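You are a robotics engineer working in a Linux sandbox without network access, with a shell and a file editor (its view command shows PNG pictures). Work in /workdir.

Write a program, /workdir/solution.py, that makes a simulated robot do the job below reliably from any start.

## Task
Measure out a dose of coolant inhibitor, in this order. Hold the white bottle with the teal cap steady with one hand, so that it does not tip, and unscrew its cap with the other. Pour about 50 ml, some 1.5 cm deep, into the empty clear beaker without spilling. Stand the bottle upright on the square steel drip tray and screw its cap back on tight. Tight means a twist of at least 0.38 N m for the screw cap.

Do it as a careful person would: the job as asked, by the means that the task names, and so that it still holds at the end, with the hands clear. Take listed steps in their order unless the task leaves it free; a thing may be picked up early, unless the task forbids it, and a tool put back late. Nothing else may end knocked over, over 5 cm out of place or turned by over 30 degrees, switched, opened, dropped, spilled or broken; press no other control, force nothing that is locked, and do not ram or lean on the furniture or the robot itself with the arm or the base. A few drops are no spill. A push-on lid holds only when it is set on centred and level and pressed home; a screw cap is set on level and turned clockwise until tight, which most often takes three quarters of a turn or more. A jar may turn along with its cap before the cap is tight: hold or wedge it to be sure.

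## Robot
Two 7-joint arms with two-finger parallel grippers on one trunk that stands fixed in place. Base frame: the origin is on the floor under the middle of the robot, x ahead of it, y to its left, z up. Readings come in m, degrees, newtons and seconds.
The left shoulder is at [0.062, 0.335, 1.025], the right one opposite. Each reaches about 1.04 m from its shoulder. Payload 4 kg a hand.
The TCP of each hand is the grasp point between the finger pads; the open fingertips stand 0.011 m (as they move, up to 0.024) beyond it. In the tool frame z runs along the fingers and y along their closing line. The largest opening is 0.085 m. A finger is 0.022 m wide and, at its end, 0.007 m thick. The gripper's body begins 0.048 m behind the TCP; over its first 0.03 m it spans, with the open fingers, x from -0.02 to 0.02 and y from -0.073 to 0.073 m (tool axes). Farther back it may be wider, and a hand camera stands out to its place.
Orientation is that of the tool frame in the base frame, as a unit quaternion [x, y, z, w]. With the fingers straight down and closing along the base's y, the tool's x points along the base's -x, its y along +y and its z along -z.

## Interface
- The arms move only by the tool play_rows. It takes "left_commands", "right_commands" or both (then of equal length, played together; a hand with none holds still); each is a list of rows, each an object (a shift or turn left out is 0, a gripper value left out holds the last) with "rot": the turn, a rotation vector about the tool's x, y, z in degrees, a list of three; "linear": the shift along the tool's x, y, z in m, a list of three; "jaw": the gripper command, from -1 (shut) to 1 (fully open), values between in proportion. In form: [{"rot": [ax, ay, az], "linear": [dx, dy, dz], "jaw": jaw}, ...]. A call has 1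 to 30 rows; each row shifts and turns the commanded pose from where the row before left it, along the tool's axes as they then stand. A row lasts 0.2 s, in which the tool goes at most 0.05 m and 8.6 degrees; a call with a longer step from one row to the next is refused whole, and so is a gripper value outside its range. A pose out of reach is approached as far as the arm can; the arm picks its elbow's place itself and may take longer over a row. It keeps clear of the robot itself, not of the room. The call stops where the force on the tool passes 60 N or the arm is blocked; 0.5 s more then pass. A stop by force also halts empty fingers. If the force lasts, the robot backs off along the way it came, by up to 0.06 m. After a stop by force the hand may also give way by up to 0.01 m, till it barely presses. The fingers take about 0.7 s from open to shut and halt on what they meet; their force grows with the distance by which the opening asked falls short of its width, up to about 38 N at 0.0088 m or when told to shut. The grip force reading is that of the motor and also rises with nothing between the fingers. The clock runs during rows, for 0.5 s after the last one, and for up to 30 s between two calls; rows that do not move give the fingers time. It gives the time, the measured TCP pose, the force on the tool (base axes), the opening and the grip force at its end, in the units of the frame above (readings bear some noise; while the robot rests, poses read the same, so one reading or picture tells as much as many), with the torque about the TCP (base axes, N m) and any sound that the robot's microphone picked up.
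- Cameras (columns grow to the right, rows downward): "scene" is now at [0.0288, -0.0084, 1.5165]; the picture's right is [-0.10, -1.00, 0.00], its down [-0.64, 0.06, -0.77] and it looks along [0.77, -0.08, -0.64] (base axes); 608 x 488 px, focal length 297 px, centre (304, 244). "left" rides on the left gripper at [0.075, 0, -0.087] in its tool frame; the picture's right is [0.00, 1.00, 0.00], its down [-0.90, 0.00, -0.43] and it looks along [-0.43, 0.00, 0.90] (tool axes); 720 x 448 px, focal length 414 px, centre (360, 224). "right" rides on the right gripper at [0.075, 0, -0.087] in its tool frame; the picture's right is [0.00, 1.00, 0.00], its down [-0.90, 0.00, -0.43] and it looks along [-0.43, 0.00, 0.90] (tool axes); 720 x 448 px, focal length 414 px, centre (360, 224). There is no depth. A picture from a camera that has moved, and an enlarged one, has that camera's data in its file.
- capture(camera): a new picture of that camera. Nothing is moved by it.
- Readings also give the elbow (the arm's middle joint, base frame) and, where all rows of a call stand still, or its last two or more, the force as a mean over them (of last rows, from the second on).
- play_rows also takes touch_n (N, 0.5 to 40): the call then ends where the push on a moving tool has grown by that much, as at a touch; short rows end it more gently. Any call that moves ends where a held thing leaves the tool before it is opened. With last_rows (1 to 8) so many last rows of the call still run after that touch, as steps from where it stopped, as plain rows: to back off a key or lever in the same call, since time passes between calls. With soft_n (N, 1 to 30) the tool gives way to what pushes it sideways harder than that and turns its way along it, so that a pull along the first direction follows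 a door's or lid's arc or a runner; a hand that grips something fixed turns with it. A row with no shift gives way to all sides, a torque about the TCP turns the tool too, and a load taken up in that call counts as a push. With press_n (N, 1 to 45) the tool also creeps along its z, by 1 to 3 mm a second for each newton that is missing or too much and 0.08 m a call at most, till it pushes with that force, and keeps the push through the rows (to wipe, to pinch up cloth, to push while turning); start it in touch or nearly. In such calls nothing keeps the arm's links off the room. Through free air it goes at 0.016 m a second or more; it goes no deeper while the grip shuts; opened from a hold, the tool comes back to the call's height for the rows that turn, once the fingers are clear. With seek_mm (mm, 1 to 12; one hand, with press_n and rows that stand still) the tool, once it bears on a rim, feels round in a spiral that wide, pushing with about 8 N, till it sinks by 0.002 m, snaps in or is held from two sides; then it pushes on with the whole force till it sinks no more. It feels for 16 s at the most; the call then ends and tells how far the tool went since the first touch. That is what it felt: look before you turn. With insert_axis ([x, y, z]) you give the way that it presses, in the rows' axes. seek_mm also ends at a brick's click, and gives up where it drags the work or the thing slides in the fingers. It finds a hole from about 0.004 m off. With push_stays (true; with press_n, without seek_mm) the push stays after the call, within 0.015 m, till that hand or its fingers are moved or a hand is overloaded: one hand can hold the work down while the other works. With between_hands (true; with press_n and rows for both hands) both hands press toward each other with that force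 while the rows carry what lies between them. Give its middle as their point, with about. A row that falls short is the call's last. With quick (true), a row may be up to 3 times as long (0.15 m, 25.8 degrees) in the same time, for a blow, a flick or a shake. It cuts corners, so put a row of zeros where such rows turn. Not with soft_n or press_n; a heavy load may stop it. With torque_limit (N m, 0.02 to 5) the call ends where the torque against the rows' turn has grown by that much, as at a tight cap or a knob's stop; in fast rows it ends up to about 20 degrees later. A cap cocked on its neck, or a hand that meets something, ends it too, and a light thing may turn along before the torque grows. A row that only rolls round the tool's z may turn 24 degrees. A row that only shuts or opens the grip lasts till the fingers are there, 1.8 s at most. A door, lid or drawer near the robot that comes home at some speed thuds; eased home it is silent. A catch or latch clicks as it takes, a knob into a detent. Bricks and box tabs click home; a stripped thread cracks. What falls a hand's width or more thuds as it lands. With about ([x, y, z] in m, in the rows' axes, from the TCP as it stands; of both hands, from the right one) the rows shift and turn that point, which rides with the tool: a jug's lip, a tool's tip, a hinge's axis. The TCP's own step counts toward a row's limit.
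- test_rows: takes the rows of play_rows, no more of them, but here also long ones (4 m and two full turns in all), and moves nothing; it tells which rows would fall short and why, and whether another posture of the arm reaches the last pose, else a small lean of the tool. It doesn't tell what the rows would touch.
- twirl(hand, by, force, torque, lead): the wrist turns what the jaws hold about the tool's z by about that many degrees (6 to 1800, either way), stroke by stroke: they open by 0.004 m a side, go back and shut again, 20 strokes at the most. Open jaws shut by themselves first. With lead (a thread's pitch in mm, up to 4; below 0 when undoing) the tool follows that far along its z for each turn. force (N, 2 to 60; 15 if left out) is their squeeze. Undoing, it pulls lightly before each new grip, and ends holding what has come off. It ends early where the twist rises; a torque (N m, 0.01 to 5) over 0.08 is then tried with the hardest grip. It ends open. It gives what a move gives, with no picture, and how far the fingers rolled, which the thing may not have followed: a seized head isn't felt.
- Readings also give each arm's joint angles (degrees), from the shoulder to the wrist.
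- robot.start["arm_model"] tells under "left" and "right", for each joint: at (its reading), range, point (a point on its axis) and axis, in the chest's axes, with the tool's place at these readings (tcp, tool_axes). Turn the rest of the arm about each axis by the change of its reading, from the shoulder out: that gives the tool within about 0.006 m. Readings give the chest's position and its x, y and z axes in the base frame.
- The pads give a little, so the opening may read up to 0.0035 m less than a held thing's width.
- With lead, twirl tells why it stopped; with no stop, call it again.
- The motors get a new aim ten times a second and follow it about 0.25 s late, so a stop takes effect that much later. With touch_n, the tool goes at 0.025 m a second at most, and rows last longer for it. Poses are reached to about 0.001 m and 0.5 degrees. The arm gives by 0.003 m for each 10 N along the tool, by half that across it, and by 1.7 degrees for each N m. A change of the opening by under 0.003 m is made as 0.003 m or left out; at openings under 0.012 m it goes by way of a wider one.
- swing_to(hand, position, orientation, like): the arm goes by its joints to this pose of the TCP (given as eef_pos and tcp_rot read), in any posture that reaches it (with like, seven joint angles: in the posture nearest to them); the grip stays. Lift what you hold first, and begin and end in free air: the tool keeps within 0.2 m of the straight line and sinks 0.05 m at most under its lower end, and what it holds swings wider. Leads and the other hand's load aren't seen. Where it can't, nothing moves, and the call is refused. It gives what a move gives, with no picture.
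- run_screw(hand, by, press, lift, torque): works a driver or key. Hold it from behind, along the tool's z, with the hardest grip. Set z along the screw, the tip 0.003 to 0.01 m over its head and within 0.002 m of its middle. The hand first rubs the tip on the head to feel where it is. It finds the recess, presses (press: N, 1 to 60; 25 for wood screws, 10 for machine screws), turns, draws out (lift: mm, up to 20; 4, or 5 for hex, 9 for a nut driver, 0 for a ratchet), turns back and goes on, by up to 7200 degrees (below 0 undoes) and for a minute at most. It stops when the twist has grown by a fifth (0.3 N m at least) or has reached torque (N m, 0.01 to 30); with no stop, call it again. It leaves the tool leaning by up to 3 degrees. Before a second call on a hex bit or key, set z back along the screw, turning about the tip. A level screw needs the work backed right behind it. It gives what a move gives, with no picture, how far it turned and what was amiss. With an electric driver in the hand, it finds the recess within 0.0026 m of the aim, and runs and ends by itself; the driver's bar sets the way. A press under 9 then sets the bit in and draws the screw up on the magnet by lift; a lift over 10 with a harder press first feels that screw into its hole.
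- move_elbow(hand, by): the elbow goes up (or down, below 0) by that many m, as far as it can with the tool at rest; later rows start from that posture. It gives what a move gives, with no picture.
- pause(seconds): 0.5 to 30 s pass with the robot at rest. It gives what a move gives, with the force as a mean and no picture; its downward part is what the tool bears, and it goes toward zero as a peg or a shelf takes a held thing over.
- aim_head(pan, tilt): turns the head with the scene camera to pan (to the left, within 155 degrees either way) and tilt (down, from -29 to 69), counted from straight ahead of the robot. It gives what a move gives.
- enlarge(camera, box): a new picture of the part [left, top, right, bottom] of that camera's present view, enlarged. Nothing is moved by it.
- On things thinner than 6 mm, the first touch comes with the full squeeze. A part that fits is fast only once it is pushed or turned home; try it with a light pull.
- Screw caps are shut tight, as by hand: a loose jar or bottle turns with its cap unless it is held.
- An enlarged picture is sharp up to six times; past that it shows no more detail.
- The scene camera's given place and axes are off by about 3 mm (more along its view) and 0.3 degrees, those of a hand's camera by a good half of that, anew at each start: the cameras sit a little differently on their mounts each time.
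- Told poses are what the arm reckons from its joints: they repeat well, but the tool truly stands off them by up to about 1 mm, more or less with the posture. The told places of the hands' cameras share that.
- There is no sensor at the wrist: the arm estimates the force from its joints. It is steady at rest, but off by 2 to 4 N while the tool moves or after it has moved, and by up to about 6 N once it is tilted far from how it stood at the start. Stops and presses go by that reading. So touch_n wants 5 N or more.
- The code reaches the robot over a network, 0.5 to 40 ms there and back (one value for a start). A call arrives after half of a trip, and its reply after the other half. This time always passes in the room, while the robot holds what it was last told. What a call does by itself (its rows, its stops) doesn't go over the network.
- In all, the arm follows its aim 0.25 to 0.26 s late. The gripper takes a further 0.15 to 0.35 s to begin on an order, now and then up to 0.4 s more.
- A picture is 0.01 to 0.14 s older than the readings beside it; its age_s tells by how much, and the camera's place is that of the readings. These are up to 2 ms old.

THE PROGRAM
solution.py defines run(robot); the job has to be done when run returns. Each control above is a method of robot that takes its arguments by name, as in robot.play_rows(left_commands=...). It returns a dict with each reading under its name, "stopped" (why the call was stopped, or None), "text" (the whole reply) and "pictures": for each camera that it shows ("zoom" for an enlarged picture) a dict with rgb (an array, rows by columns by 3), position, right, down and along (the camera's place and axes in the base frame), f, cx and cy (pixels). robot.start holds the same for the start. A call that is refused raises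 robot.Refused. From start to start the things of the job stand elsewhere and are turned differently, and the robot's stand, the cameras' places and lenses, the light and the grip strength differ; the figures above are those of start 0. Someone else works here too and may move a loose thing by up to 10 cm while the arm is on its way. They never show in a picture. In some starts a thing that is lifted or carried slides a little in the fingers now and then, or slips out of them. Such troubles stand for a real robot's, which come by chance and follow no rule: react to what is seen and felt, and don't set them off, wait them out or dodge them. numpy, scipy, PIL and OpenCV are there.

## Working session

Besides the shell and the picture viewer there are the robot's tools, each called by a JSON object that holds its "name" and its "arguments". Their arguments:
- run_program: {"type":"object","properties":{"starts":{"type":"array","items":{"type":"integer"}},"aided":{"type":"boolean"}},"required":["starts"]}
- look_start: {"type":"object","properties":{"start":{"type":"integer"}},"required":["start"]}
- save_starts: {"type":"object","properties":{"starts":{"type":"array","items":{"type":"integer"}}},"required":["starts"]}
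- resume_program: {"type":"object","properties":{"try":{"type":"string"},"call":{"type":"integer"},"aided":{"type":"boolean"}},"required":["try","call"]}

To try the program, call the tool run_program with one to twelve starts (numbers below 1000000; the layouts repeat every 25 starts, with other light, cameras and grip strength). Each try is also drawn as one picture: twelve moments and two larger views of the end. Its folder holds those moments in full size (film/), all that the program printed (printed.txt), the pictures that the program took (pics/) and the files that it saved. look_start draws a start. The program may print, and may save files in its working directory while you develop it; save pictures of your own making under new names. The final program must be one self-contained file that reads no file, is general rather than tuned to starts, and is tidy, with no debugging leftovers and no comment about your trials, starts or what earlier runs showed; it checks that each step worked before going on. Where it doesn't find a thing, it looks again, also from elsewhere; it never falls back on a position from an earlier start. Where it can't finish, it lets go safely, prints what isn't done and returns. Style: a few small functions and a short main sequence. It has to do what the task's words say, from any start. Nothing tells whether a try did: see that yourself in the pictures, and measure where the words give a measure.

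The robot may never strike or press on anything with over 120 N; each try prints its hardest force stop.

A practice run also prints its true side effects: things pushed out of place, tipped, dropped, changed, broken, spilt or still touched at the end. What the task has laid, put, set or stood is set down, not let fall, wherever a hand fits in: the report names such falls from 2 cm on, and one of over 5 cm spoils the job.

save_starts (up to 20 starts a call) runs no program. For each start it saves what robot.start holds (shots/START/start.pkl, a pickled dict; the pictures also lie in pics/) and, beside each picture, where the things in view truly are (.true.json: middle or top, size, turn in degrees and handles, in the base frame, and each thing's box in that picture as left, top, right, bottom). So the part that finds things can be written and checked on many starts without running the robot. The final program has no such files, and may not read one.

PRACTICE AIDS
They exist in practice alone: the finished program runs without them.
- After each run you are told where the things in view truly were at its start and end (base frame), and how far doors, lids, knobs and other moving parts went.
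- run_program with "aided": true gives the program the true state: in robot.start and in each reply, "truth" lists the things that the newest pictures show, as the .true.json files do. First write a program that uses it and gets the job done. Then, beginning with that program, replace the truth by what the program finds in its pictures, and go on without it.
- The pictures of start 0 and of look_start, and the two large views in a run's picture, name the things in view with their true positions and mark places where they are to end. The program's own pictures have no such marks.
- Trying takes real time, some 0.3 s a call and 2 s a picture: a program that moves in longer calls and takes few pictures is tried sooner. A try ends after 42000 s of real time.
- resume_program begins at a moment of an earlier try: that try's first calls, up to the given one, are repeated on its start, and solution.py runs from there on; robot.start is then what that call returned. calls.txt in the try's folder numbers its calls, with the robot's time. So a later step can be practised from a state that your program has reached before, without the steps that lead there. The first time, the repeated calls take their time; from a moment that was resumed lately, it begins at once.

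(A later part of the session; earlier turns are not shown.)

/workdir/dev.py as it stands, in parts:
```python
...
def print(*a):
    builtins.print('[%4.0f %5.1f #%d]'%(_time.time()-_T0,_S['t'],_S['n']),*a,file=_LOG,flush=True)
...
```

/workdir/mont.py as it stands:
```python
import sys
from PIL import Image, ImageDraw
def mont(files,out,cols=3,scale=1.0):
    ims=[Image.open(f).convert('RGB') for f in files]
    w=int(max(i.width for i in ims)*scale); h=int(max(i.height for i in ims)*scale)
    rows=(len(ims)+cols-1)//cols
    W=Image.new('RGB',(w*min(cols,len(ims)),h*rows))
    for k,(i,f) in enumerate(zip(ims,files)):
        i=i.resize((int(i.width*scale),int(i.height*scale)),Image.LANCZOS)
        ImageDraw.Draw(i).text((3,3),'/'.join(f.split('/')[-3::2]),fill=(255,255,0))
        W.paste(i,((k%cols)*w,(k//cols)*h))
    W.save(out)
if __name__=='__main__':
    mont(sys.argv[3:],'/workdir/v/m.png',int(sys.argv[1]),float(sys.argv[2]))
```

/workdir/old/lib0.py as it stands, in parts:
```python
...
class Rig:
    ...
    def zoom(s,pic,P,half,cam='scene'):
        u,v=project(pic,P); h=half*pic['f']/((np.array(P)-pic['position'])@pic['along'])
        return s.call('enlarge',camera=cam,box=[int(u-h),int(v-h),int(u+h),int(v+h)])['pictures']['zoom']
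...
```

{"name": "run_program", "arguments": {"starts": [100,101,102,103,104,105,106,107,108,109,110,111]}}

```text
start 100: the program ran to its end; ended at 233 s after 191 calls; force stops 0; side effects: none; picture: runs/024_start100/film.png
truly, at the start (base frame, m): inhibitor bottle middle [0.718, -0.195, 0.945], turned -144.0 degrees; clean beaker middle [0.711, -0.304, 0.908], turned -146.0 degrees; drip tray top [0.646, 0.204, 0.867], turned 15.0 degrees; drip tray middle [0.646, 0.204, 0.869], turned 15.0 degrees; screw cap middle [0.718, -0.195, 1.025], turned -144.0 degrees
truly, at the end (base frame, m): inhibitor bottle middle [0.629, 0.182, 0.953], turned -76.0 degrees; clean beaker middle [0.711, -0.304, 0.908], turned -146.0 degrees; drip tray top [0.646, 0.204, 0.867], turned 15.0 degrees; insulated screwdriver middle [0.85, -0.601, 0.874], turned -90.0 degrees; screw cap middle [0.629, 0.182, 1.033], turned -59.0 degrees; terminal block middle [0.93, -0.6, 0.882], turned -90.0 degrees
truly, parts that move: fuse tester power switch turns from 0 (shut) to 50 (open) degrees: -0 at the start, -0 to -0 on the way, -0 at the end; fuse tester test button slides from 0 (shut) to 4 (open) mm: -0 at the start, -0 to -0 on the way, -0 at the end; relay tester test button slides from 0 (shut) to 4 (open) mm: -0 at the start, -0 to -0 on the way, -0 at the end; relay tester volts dial turns from 0 (shut) to 140 (open) degrees: 0 at the start, 0 to 0 on the way, 0 at the end; relay tester power switch turns from 0 (shut) to 50 (open) degrees: -0 at the start, -0 to -0 on the way, -0 at the end; marker printer power switch turns from 0 (shut) to 50 (open) degrees: -0 at the start, -0 to -0 on the way, -0 at the end; marker printer print button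 slides from 0 (shut) to 4 (open) mm: -0 at the start, -0 to -0 on the way, -0 at the end
The dose stands 14.5 mm deep.

start 101: the program ran to its end; ended at 195 s after 176 calls; force stops 0; side effects: none; picture: runs/024_start101/film.png
truly, at the start (base frame, m): inhibitor bottle middle [0.669, -0.032, 0.945], turned -91.0 degrees; clean beaker middle [0.665, -0.196, 0.908], turned 174.0 degrees; drip tray top [0.682, 0.278, 0.867], turned -19.0 degrees; screw cap middle [0.669, -0.032, 1.025], turned -91.0 degrees
truly, at the end (base frame, m): inhibitor bottle middle [0.667, 0.266, 0.953], turned -71.0 degrees; clean beaker middle [0.665, -0.196, 0.908], turned 174.0 degrees; drip tray top [0.682, 0.278, 0.867], turned -19.0 degrees; screw cap middle [0.667, 0.266, 1.033], turned -54.0 degrees; insulated screwdriver middle [0.85, -0.551, 0.874], turned -90.0 degrees; terminal block middle [0.93, -0.55, 0.882], turned -90.0 degrees; picking bin middle [0.823, -0.3, 0.895], turned -90.0 degrees
truly, parts that move: fuse tester power switch turns from 0 (shut) to 50 (open) degrees: -0 at the start, -0 to -0 on the way, -0 at the end; relay tester test button slides from 0 (shut) to 4 (open) mm: -0 at the start, -0 to -0 on the way, -0 at the end; relay tester volts dial turns from 0 (shut) to 140 (open) degrees: 0 at the start, 0 to 0 on the way, 0 at the end; fuse tester test button slides from 0 (shut) to 4 (open) mm: -0 at the start, -0 to -0 on the way, -0 at the end; relay tester power switch turns from 0 (shut) to 50 (open) degrees: -0 at the start, -0 to -0 on the way, -0 at the end
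The dose stands 15.5 mm deep.

start 102: the program ran to its end; ended at 199 s after 173 calls; force stops 0; side effects: none; picture: runs/024_start102/film.png
truly, at the start (base frame, m): inhibitor bottle middle [0.646, -0.027, 0.945], turned -105.0 degrees; clean beaker middle [0.702, -0.312, 0.908], turned -56.0 degrees; drip tray top [0.66, 0.339, 0.867], turned -67.0 degrees; screw cap middle [0.646, -0.027, 1.025], turned -105.0 degrees
truly, at the end (base frame, m): inhibitor bottle middle [0.645, 0.317, 0.953], turned -93.0 degrees; clean beaker middle [0.702, -0.312, 0.908], turned -56.0 degrees; drip tray top [0.66, 0.339, 0.867], turned -67.0 degrees; screw cap middle [0.645, 0.317, 1.033], turned -65.0 degrees; insulated screwdriver middle [0.85, -0.601, 0.874], turned -90.0 degrees; drip tray middle [0.66, 0.339, 0.869], turned -67.0 degrees; terminal block middle [0.93, -0.6, 0.882], turned -90.0 degrees
truly, parts that move: relay tester test button slides from 0 (shut) to 4 (open) mm: -0 at the start, -0 to -0 on the way, -0 at the end; relay tester volts dial turns from 0 (shut) to 140 (open) degrees: 0 at the start, 0 to 0 on the way, 0 at the end; relay tester power switch turns from 0 (shut) to 50 (open) degrees: -0 at the start, -0 to -0 on the way, -0 at the end; fuse tester power switch turns from 0 (shut) to 50 (open) degrees: -0 at the start, -0 to -0 on the way, -0 at the end; fuse tester test button slides from 0 (shut) to 4 (open) mm: -0 at the start, -0 to -0 on the way, -0 at the end; marker printer power switch turns from 0 (shut) to 50 (open) degrees: -0 at the start, -0 to -0 on the way, -0 at the end; marker printer print button slides from 0 (shut) to 4 (open) mm: -0 at the start, -0 to -0 on the way, -0 at the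 end
The dose stands 15.5 mm deep.

start 103: the program ran to its end; ended at 236 s after 201 calls; force stops 0; side effects: none; picture: runs/024_start103/film.png
truly, at the start (base frame, m): inhibitor bottle middle [0.765, -0.038, 0.945], turned 49.0 degrees; clean beaker middle [0.66, -0.249, 0.908], turned 11.0 degrees; drip tray top [0.774, 0.362, 0.867], turned -100.0 degrees
truly, at the end (base frame, m): inhibitor bottle middle [0.748, 0.343, 0.953], turned 76.0 degrees; clean beaker middle [0.66, -0.249, 0.908], turned 11.0 degrees; drip tray top [0.774, 0.362, 0.867], turned -100.0 degrees; screw cap middle [0.748, 0.343, 1.033], turned 105.0 degrees; insulated screwdriver middle [0.9, -0.601, 0.874], turned -90.0 degrees
truly, parts that move: relay tester test button slides from 0 (shut) to 4 (open) mm: -0 at the start, -0 to -0 on the way, -0 at the end; fuse tester power switch turns from 0 (shut) to 50 (open) degrees: -0 at the start, -0 to -0 on the way, -0 at the end; relay tester volts dial turns from 0 (shut) to 140 (open) degrees: 0 at the start, 0 to 0 on the way, 0 at the end; relay tester power switch turns from 0 (shut) to 50 (open) degrees: -0 at the start, -0 to -0 on the way, -0 at the end; lug press ram slides from 0 (shut) to 80 (open) mm: -0 at the start, -0 to -0 on the way, -0 at the end
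The dose stands 16.0 mm deep.

start 104: the program ran to its end; ended at 206 s after 184 calls; force stops 0; side effects: none; picture: runs/024_start104/film.png
truly, at the start (base frame, m): inhibitor bottle middle [0.656, 0.005, 0.945], turned 46.0 degrees; clean beaker middle [0.778, -0.108, 0.908], turned -144.0 degrees; drip tray top [0.74, 0.333, 0.867], turned 34.0 degrees; screw cap middle [0.656, 0.005, 1.025], turned 46.0 degrees
truly, at the end (base frame, m): inhibitor bottle middle [0.716, 0.304, 0.953], turned 57.0 degrees; clean beaker middle [0.778, -0.108, 0.908], turned -144.0 degrees; drip tray top [0.74, 0.333, 0.867], turned 34.0 degrees; screw cap middle [0.716, 0.304, 1.033], turned 87.0 degrees; insulated screwdriver middle [0.9, -0.551, 0.874], turned -90.0 degrees
truly, parts that move: relay tester test button slides from 0 (shut) to 4 (open) mm: -0 at the start, -0 to -0 on the way, -0 at the end; fuse tester power switch turns from 0 (shut) to 50 (open) degrees: -0 at the start, -0 to -0 on the way, -0 at the end; fuse tester test button slides from 0 (shut) to 4 (open) mm: -0 at the start, -0 to -0 on the way, -0 at the end; relay tester power switch turns from 0 (shut) to 50 (open) degrees: -0 at the start, -0 to -0 on the way, -0 at the end; relay tester volts dial turns from 0 (shut) to 140 (open) degrees: 0 at the start, 0 to 0 on the way, 0 at the end
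The dose stands 15.0 mm deep.

start 105: the program ran to its end; ended at 227 s after 192 calls; force stops 0; side effects: none; picture: runs/024_start105/film.png
truly, at the start (base frame, m): inhibitor bottle middle [0.761, -0.105, 0.945], turned -154.0 degrees; clean beaker middle [0.71, -0.479, 0.908], turned 91.0 degrees; drip tray top [0.659, 0.185, 0.867], turned -46.0 degrees; screw cap middle [0.761, -0.105, 1.025], turned -154.0 degrees; drip tray middle [0.659, 0.185, 0.869], turned -46.0 degrees
truly, at the end (base frame, m): inhibitor bottle middle [0.632, 0.161, 0.953], turned -136.0 degrees; clean beaker middle [0.71, -0.479, 0.908], turned 91.0 degrees; drip tray top [0.659, 0.185, 0.867], turned -46.0 degrees; insulated screwdriver middle [0.85, -0.601, 0.874], turned -90.0 degrees; screw cap middle [0.632, 0.161, 1.033], turned -116.0 degrees; terminal block middle [0.93, -0.6, 0.882], turned -90.0 degrees
truly, parts that move: fuse tester power switch turns from 0 (shut) to 50 (open) degrees: -0 at the start, -0 to -0 on the way, -0 at the end; fuse tester test button slides from 0 (shut) to 4 (open) mm: -0 at the start, -0 to -0 on the way, -0 at the end; relay tester test button slides from 0 (shut) to 4 (open) mm: -0 at the start, -0 to -0 on the way, -0 at the end; relay tester volts dial turns from 0 (shut) to 140 (open) degrees: 0 at the start, 0 to 0 on the way, 0 at the end; relay tester power switch turns from 0 (shut) to 50 (open) degrees: -0 at the start, -0 to -0 on the way, -0 at the end; marker printer power switch turns from 0 (shut) to 50 (open) degrees: -0 at the start, -0 to -0 on the way, -0 at the end; marker printer print button slides from 0 (shut) to 4 (open) mm: -0 at the start, -0 to -0 on the way, -0 at the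 end
The dose stands 15.5 mm deep.

start 106: the program ran to its end; ended at 229 s after 191 calls; force stops 0; side effects: none; picture: runs/024_start106/film.png
truly, at the start (base frame, m): inhibitor bottle middle [0.741, -0.204, 0.945], turned 84.0 degrees; clean beaker middle [0.767, -0.401, 0.908], turned -95.0 degrees; drip tray top [0.676, 0.173, 0.867], turned -170.0 degrees
truly, at the end (base frame, m): inhibitor bottle middle [0.648, 0.142, 0.953], turned 103.0 degrees; clean beaker middle [0.767, -0.401, 0.908], turned -95.0 degrees; drip tray top [0.676, 0.173, 0.867], turned -170.0 degrees; insulated screwdriver middle [0.85, -0.651, 0.874], turned -90.0 degrees; picking bin middle [0.91, -0.462, 0.895], turned -90.0 degrees
truly, parts that move: fuse tester power switch turns from 0 (shut) to 50 (open) degrees: -0 at the start, -0 to -0 on the way, -0 at the end; fuse tester test button slides from 0 (shut) to 4 (open) mm: -0 at the start, -0 to -0 on the way, -0 at the end; relay tester test button slides from 0 (shut) to 4 (open) mm: -0 at the start, -0 to -0 on the way, -0 at the end; relay tester volts dial turns from 0 (shut) to 140 (open) degrees: 0 at the start, 0 to 0 on the way, 0 at the end; relay tester power switch turns from 0 (shut) to 50 (open) degrees: -0 at the start, -0 to -0 on the way, -0 at the end; marker printer power switch turns from 0 (shut) to 50 (open) degrees: -0 at the start, -0 to -0 on the way, -0 at the end; marker printer print button slides from 0 (shut) to 4 (open) mm: -0 at the start, -0 to -0 on the way, -0 at the end
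The dose stands 17.0 mm deep.

start 107: the program ran to its end; ended at 216 s after 210 calls; force stops 0; side effects: none; picture: runs/024_start107/film.png
truly, at the start (base frame, m): inhibitor bottle middle [0.66, -0.143, 0.945], turned -85.0 degrees; clean beaker middle [0.767, -0.024, 0.908], turned -160.0 degrees; drip tray top [0.707, 0.169, 0.867], turned 121.0 degrees; screw cap middle [0.66, -0.143, 1.025], turned -85.0 degrees
truly, at the end (base frame, m): inhibitor bottle middle [0.693, 0.154, 0.953], turned -78.0 degrees; clean beaker middle [0.767, -0.024, 0.908], turned -160.0 degrees; drip tray top [0.707, 0.169, 0.867], turned 121.0 degrees; insulated screwdriver middle [0.9, -0.601, 0.874], turned -90.0 degrees
truly, parts that move: fuse tester power switch turns from 0 (shut) to 50 (open) degrees: -0 at the start, -0 to -0 on the way, -0 at the end; relay tester test button slides from 0 (shut) to 4 (open) mm: -0 at the start, -0 to -0 on the way, -0 at the end; relay tester volts dial turns from 0 (shut) to 140 (open) degrees: 0 at the start, 0 to 0 on the way, 0 at the end; relay tester power switch turns from 0 (shut) to 50 (open) degrees: -0 at the start, -0 to -0 on the way, -0 at the end; fuse tester test button slides from 0 (shut) to 4 (open) mm: -0 at the start, -0 to -0 on the way, -0 at the end
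The dose stands 16.0 mm deep.

start 108: the program ran to its end; ended at 228 s after 204 calls; force stops 0; side effects: none; picture: runs/024_start108/film.png
truly, at the start (base frame, m): inhibitor bottle middle [0.684, -0.185, 0.945], turned -56.0 degrees; clean beaker middle [0.582, -0.308, 0.908], turned 91.0 degrees; drip tray top [0.652, 0.088, 0.867], turned 132.0 degrees; screw cap middle [0.684, -0.185, 1.025], turned -56.0 degrees; drip tray middle [0.652, 0.088, 0.869], turned 132.0 degrees
truly, at the end (base frame, m): inhibitor bottle middle [0.628, 0.071, 0.953], turned -5.0 degrees; clean beaker middle [0.582, -0.308, 0.908], turned 91.0 degrees; drip tray top [0.652, 0.088, 0.867], turned 132.0 degrees; insulated screwdriver middle [0.85, -0.651, 0.874], turned -90.0 degrees; picking bin middle [0.91, -0.433, 0.895], turned -90.0 degrees; terminal block middle [0.93, -0.65, 0.882], turned -90.0 degrees
truly, parts that move: fuse tester power switch turns from 0 (shut) to 50 (open) degrees: -0 at the start, -0 to -0 on the way, -0 at the end; relay tester test button slides from 0 (shut) to 4 (open) mm: -0 at the start, -0 to -0 on the way, -0 at the end; fuse tester test button slides from 0 (shut) to 4 (open) mm: -0 at the start, -0 to -0 on the way, -0 at the end; relay tester volts dial turns from 0 (shut) to 140 (open) degrees: 0 at the start, 0 to 0 on the way, 0 at the end; relay tester power switch turns from 0 (shut) to 50 (open) degrees: -0 at the start, -0 to -0 on the way, -0 at the end
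The dose stands 16.5 mm deep.

start 109: the program ran to its end; ended at 221 s after 198 calls; force stops 0; side effects: none; picture: runs/024_start109/film.png
truly, at the start (base frame, m): inhibitor bottle middle [0.825, 0.032, 0.945], turned -174.0 degrees; clean beaker middle [0.733, -0.325, 0.908], turned -10.0 degrees; drip tray top [0.699, 0.237, 0.867], turned -167.0 degrees
truly, at the end (base frame, m): inhibitor bottle middle [0.666, 0.213, 0.953], turned -153.0 degrees; clean beaker middle [0.733, -0.325, 0.908], turned -10.0 degrees; drip tray top [0.699, 0.237, 0.867], turned -167.0 degrees; screw cap middle [0.666, 0.213, 1.033], turned -135.0 degrees; insulated screwdriver middle [0.9, -0.551, 0.874], turned -90.0 degrees
truly, parts that move: relay tester test button slides from 0 (shut) to 4 (open) mm: -0 at the start, -0 to -0 on the way, -0 at the end; fuse tester power switch turns from 0 (shut) to 50 (open) degrees: -0 at the start, -0 to -0 on the way, -0 at the end; relay tester volts dial turns from 0 (shut) to 140 (open) degrees: 0 at the start, 0 to 0 on the way, 0 at the end; fuse tester test button slides from 0 (shut) to 4 (open) mm: -0 at the start, -0 to -0 on the way, -0 at the end; relay tester power switch turns from 0 (shut) to 50 (open) degrees: -0 at the start, -0 to -0 on the way, -0 at the end; marker printer power switch turns from 0 (shut) to 50 (open) degrees: -0 at the start, -0 to -0 on the way, -0 at the end; marker printer print button slides from 0 (shut) to 4 (open) mm: -0 at the start, -0 to -0 on the way, -0 at the end
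The dose stands 17.0 mm deep.

start 110: the program ran to its end; ended at 215 s after 194 calls; force stops 0; side effects: none; picture: runs/024_start110/film.png
truly, at the start (base frame, m): inhibitor bottle middle [0.758, -0.074, 0.945], turned -13.0 degrees; clean beaker middle [0.634, -0.321, 0.908], turned -81.0 degrees; drip tray top [0.709, 0.302, 0.867], turned -16.0 degrees; screw cap middle [0.758, -0.074, 1.025], turned -13.0 degrees
truly, at the end (base frame, m): inhibitor bottle middle [0.683, 0.279, 0.953], turned 6.0 degrees; clean beaker middle [0.634, -0.321, 0.908], turned -81.0 degrees; drip tray top [0.709, 0.302, 0.867], turned -16.0 degrees; screw cap middle [0.683, 0.279, 1.033], turned 37.0 degrees; insulated screwdriver middle [0.9, -0.601, 0.874], turned -90.0 degrees
truly, parts that move: fuse tester power switch turns from 0 (shut) to 50 (open) degrees: -0 at the start, -0 to -0 on the way, -0 at the end; relay tester test button slides from 0 (shut) to 4 (open) mm: -0 at the start, -0 to -0 on the way, -0 at the end; relay tester volts dial turns from 0 (shut) to 140 (open) degrees: 0 at the start, 0 to 0 on the way, 0 at the end; fuse tester test button slides from 0 (shut) to 4 (open) mm: -0 at the start, -0 to -0 on the way, -0 at the end; relay tester power switch turns from 0 (shut) to 50 (open) degrees: -0 at the start, -0 to -0 on the way, -0 at the end
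The dose stands 15.5 mm deep.

start 111: the program ran to its end; ended at 267 s after 225 calls; force stops 0; side effects: none; picture: runs/024_start111/film.png
truly, at the start (base frame, m): inhibitor bottle middle [0.813, 0.005, 0.945], turned -30.0 degrees; clean beaker middle [0.789, -0.14, 0.908], turned 161.0 degrees; drip tray top [0.776, 0.387, 0.867], turned 112.0 degrees
truly, at the end (base frame, m): inhibitor bottle middle [0.753, 0.362, 0.953], turned 6.0 degrees; clean beaker middle [0.789, -0.14, 0.908], turned 161.0 degrees; drip tray top [0.776, 0.387, 0.867], turned 112.0 degrees; screw cap middle [0.753, 0.362, 1.033], turned 36.0 degrees; insulated screwdriver middle [0.9, -0.601, 0.874], turned -90.0 degrees
truly, parts that move: relay tester test button slides from 0 (shut) to 4 (open) mm: -0 at the start, -0 to -0 on the way, -0 at the end; relay tester volts dial turns from 0 (shut) to 140 (open) degrees: 0 at the start, 0 to 0 on the way, 0 at the end; relay tester power switch turns from 0 (shut) to 50 (open) degrees: -0 at the start, -0 to -0 on the way, -0 at the end; fuse tester power switch turns from 0 (shut) to 50 (open) degrees: -0 at the start, -0 to -0 on the way, -0 at the end; fuse tester test button slides from 0 (shut) to 4 (open) mm: -0 at the start, -0 to -0 on the way, -0 at the end; marker printer power switch turns from 0 (shut) to 50 (open) degrees: -0 at the start, -0 to -0 on the way, -0 at the end; lug press ram slides from 0 (shut) to 80 (open) mm: -0 at the start, -0 to -0 on the way, -0 at the end
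The dose stands 16.0 mm deep.
```

```bash
cd /workdir; ls runs/024_start106 runs/024_start106/film; cat > endv.py <<'E'
import sys,glob
from mont import mont
run=sys.argv[1]; D=sorted(glob.glob('runs/%s_*'%run),key=lambda d:int(d.split('start')[1]))
mont([sorted(glob.glob(d+'/pics/*zoom.png'))[-2] for d in D],'v/m.png',4,0.62)
mont([sorted(glob.glob(d+'/pics/*left.png'))[-1] for d in D],'v/m2.png',4,0.52)
for d in D:
    L=[l.split() for l in open(d+'/calls.txt')]
    i=max(k for k,l in enumerate(L) if l[3]=='capture'); T=[float(l[1]) for l in L[i:]]
    print(d,[round(b-a,1) for a,b in zip(T,T[1:])])
E
python endv.py 024
```

```text
runs/024_start106:
calls.txt
film
film.png
pics
printed.txt
solution.py

runs/024_start106/film:
00_0s.png
01_23s.png
02_38s.png
03_50s.png
04_70s.png
05_89s.png
06_110s.png
07_130s.png
08_154s.png
09_172s.png
10_204s.png
11_229s.png
runs/024_start100 [1.2, 1.8, 5.7, 1.1, 3.3, 1.8, 5.7, 1.1, 3.1, 1.8, 6.1, 1.1, 2.9, 1.9, 0.9, 1.3, 0.7, 1.9, 2.7, 1.1, 3.1, 7.2]
runs/024_start101 [1.3, 1.9, 5.7, 1.1, 3.4, 1.9, 5.7, 1.1, 3.3, 1.9, 5.9, 1.3, 3.1, 1.8, 1.0, 1.3, 0.7, 2.0, 2.5, 1.2, 2.3, 6.6, 1.2]
runs/024_start102 [1.2, 1.9, 5.7, 1.1, 3.1, 2.2, 5.7, 1.2, 3.3, 1.8, 6.5, 1.1, 2.9, 1.9, 1.0, 1.1, 0.8, 1.9, 2.8, 1.4, 2.3, 7.2, 1.6]
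runs/024_start103 [1.3, 1.8, 5.7, 1.8, 3.3, 1.9, 5.7, 1.1, 3.8, 1.8, 6.3, 1.3, 2.6, 1.8, 1.6, 1.3, 1.1, 2.2, 1.0, 1.8, 0.7, 2.0, 2.6, 1.1, 2.3, 6.5, 1.8]
runs/024_start104 [1.3, 1.8, 5.7, 1.2, 3.3, 1.9, 7.2, 1.9, 3.3, 1.9, 5.0, 1.4, 2.5, 2.0, 1.7, 1.2, 1.1, 1.8, 1.1, 1.2, 0.7, 1.9, 2.7, 1.4, 2.3, 6.6, 1.5]
runs/024_start105 [1.4, 1.8, 5.7, 1.1, 3.5, 2.0, 5.7, 1.4, 3.2, 2.0, 6.4, 1.1, 3.0, 1.8, 0.9, 1.2, 0.7, 1.9, 3.2, 1.4, 2.4, 6.5]
runs/024_start106 [1.2, 1.9, 5.7, 1.3, 3.3, 1.8, 6.4, 2.1, 3.1, 2.2, 6.2, 1.3, 2.9, 1.8, 1.3, 1.3, 0.7, 2.0, 3.1, 1.1, 3.1, 6.1]
runs/024_start107 [1.3, 1.8, 5.7, 1.1, 3.3, 1.8, 6.1, 1.1, 3.3, 1.8, 5.3, 1.1, 3.5, 1.8, 2.3, 1.8, 1.2, 1.8, 0.9, 1.1, 0.7, 1.9, 3.1, 1.2, 2.3, 6.4]
runs/024_start108 [1.3, 1.8, 5.8, 1.1, 3.3, 1.8, 6.5, 2.1, 3.3, 1.8, 5.7, 1.1, 3.0, 1.8, 1.0, 1.1, 0.7, 1.9, 3.7, 1.1, 2.3, 6.3]
runs/024_start109 [1.3, 2.0, 6.5, 1.4, 3.2, 1.6, 7.3, 1.8, 3.3, 1.9, 5.8, 1.3, 2.7, 1.8, 1.0, 1.2, 0.7, 1.9, 2.8, 1.2, 2.3, 6.5, 0.7]
runs/024_start110 [1.3, 1.6, 5.7, 1.3, 3.4, 1.8, 5.7, 1.3, 3.4, 1.8, 5.2, 1.1, 2.5, 1.8, 1.4, 1.2, 0.7, 1.9, 2.7, 1.1, 2.3, 6.5, 1.4]
runs/024_start111 [1.3, 1.9, 6.4, 2.1, 3.2, 1.8, 6.5, 1.9, 3.3, 1.9, 5.9, 1.1, 3.5, 1.8, 1.3, 1.2, 0.7, 2.0, 2.5, 1.1, 2.5, 6.5, 2.7]
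```

View /workdir/v/m.png

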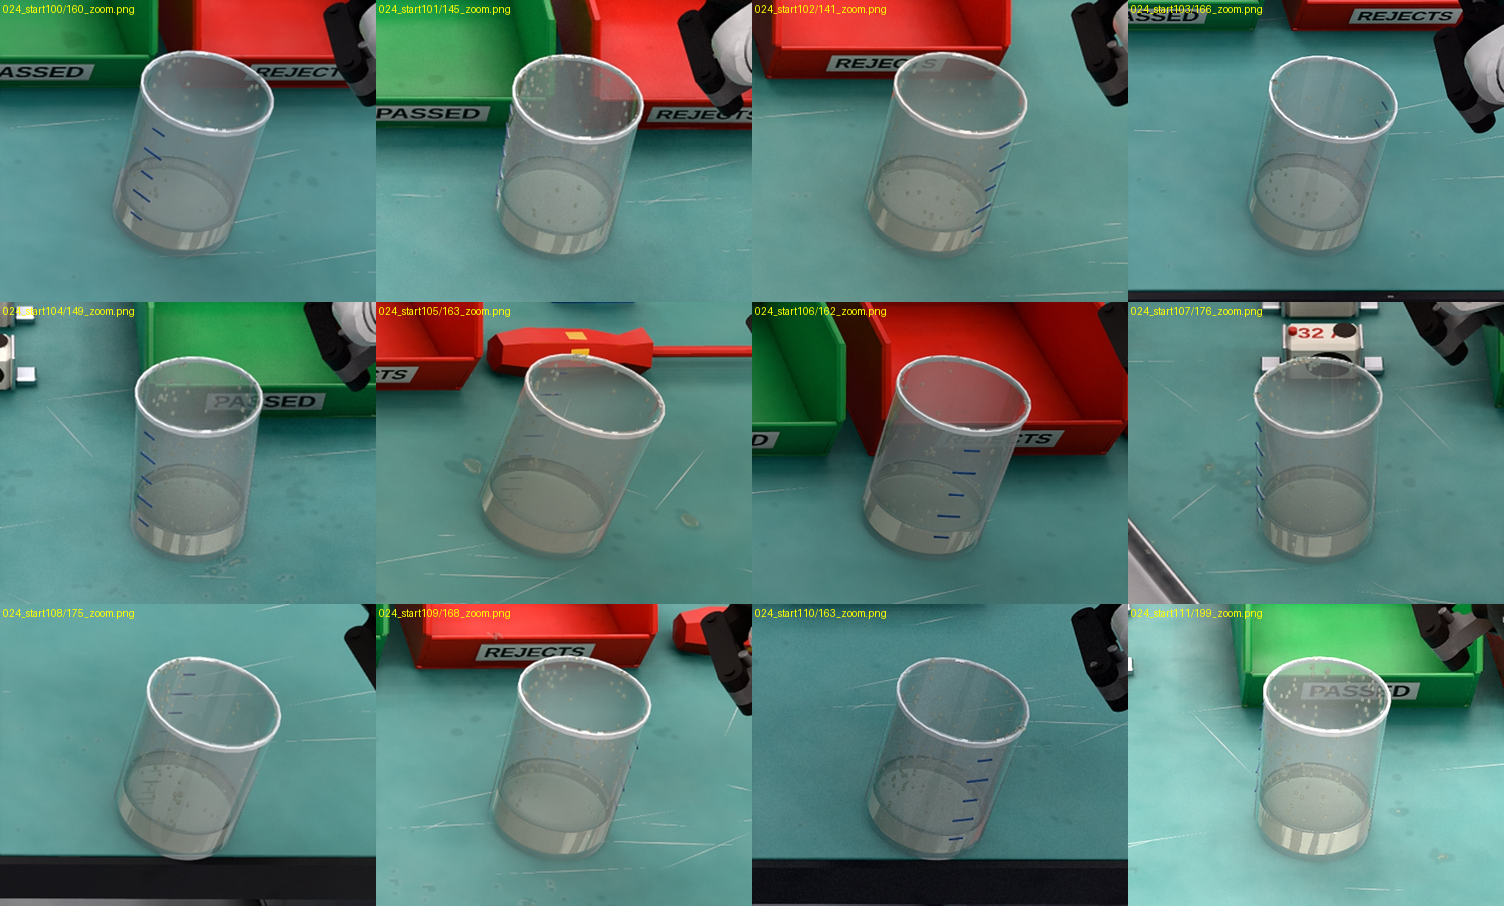

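View /workdir/v/m2.png

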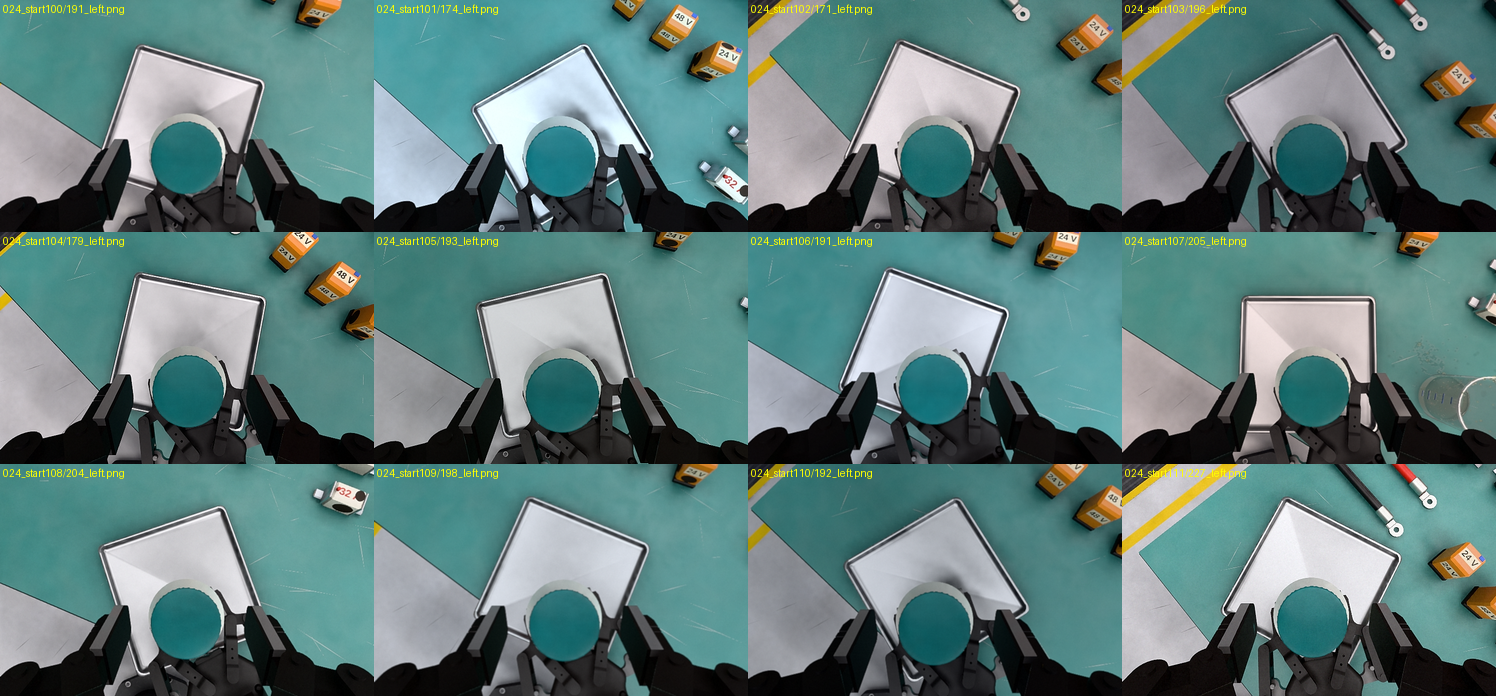

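```bash
cd /workdir && md5sum solution.py old/final_024.py && wc -l solution.py && cat endv.py && ls
```

```text
5227da301a4f878307df7a686a494e8c  solution.py
5227da301a4f878307df7a686a494e8c  old/final_024.py
891 solution.py
import sys,glob
from mont import mont
run=sys.argv[1]; D=sorted(glob.glob('runs/%s_*'%run),key=lambda d:int(d.split('start')[1]))
mont([sorted(glob.glob(d+'/pics/*zoom.png'))[-2] for d in D],'v/m.png',4,0.62)
mont([sorted(glob.glob(d+'/pics/*left.png'))[-1] for d in D],'v/m2.png',4,0.52)
for d in D:
    L=[l.split() for l in open(d+'/calls.txt')]
    i=max(k for k,l in enumerate(L) if l[3]=='capture'); T=[float(l[1]) for l in L[i:]]
    print(d,[round(b-a,1) for a,b in zip(T,T[1:])])
__pycache__
a1.py
a2.py
a3.py
a4.py
a5.py
c1.py
c5.py
c6.npy
c6.py
c7.py
cl.py
core.py
dev.py
dry.py
endv.py
g0.py
g1.py
g2.py
g3.py
g4.py
h1.py
h2.py
h3.py
job.py
k1.py
kin.py
mk.sh
mont.py
mv.py
off.py
old
ov.py
pc.py
pics
rc.py
runs
see.py
shots
sm.py
solution.py
start0
t1.py
t2.py
t3.py
v
x_fail.py
x_lean.py
x_move.py
x_seek.py
x_top.py
x_torque.py
```

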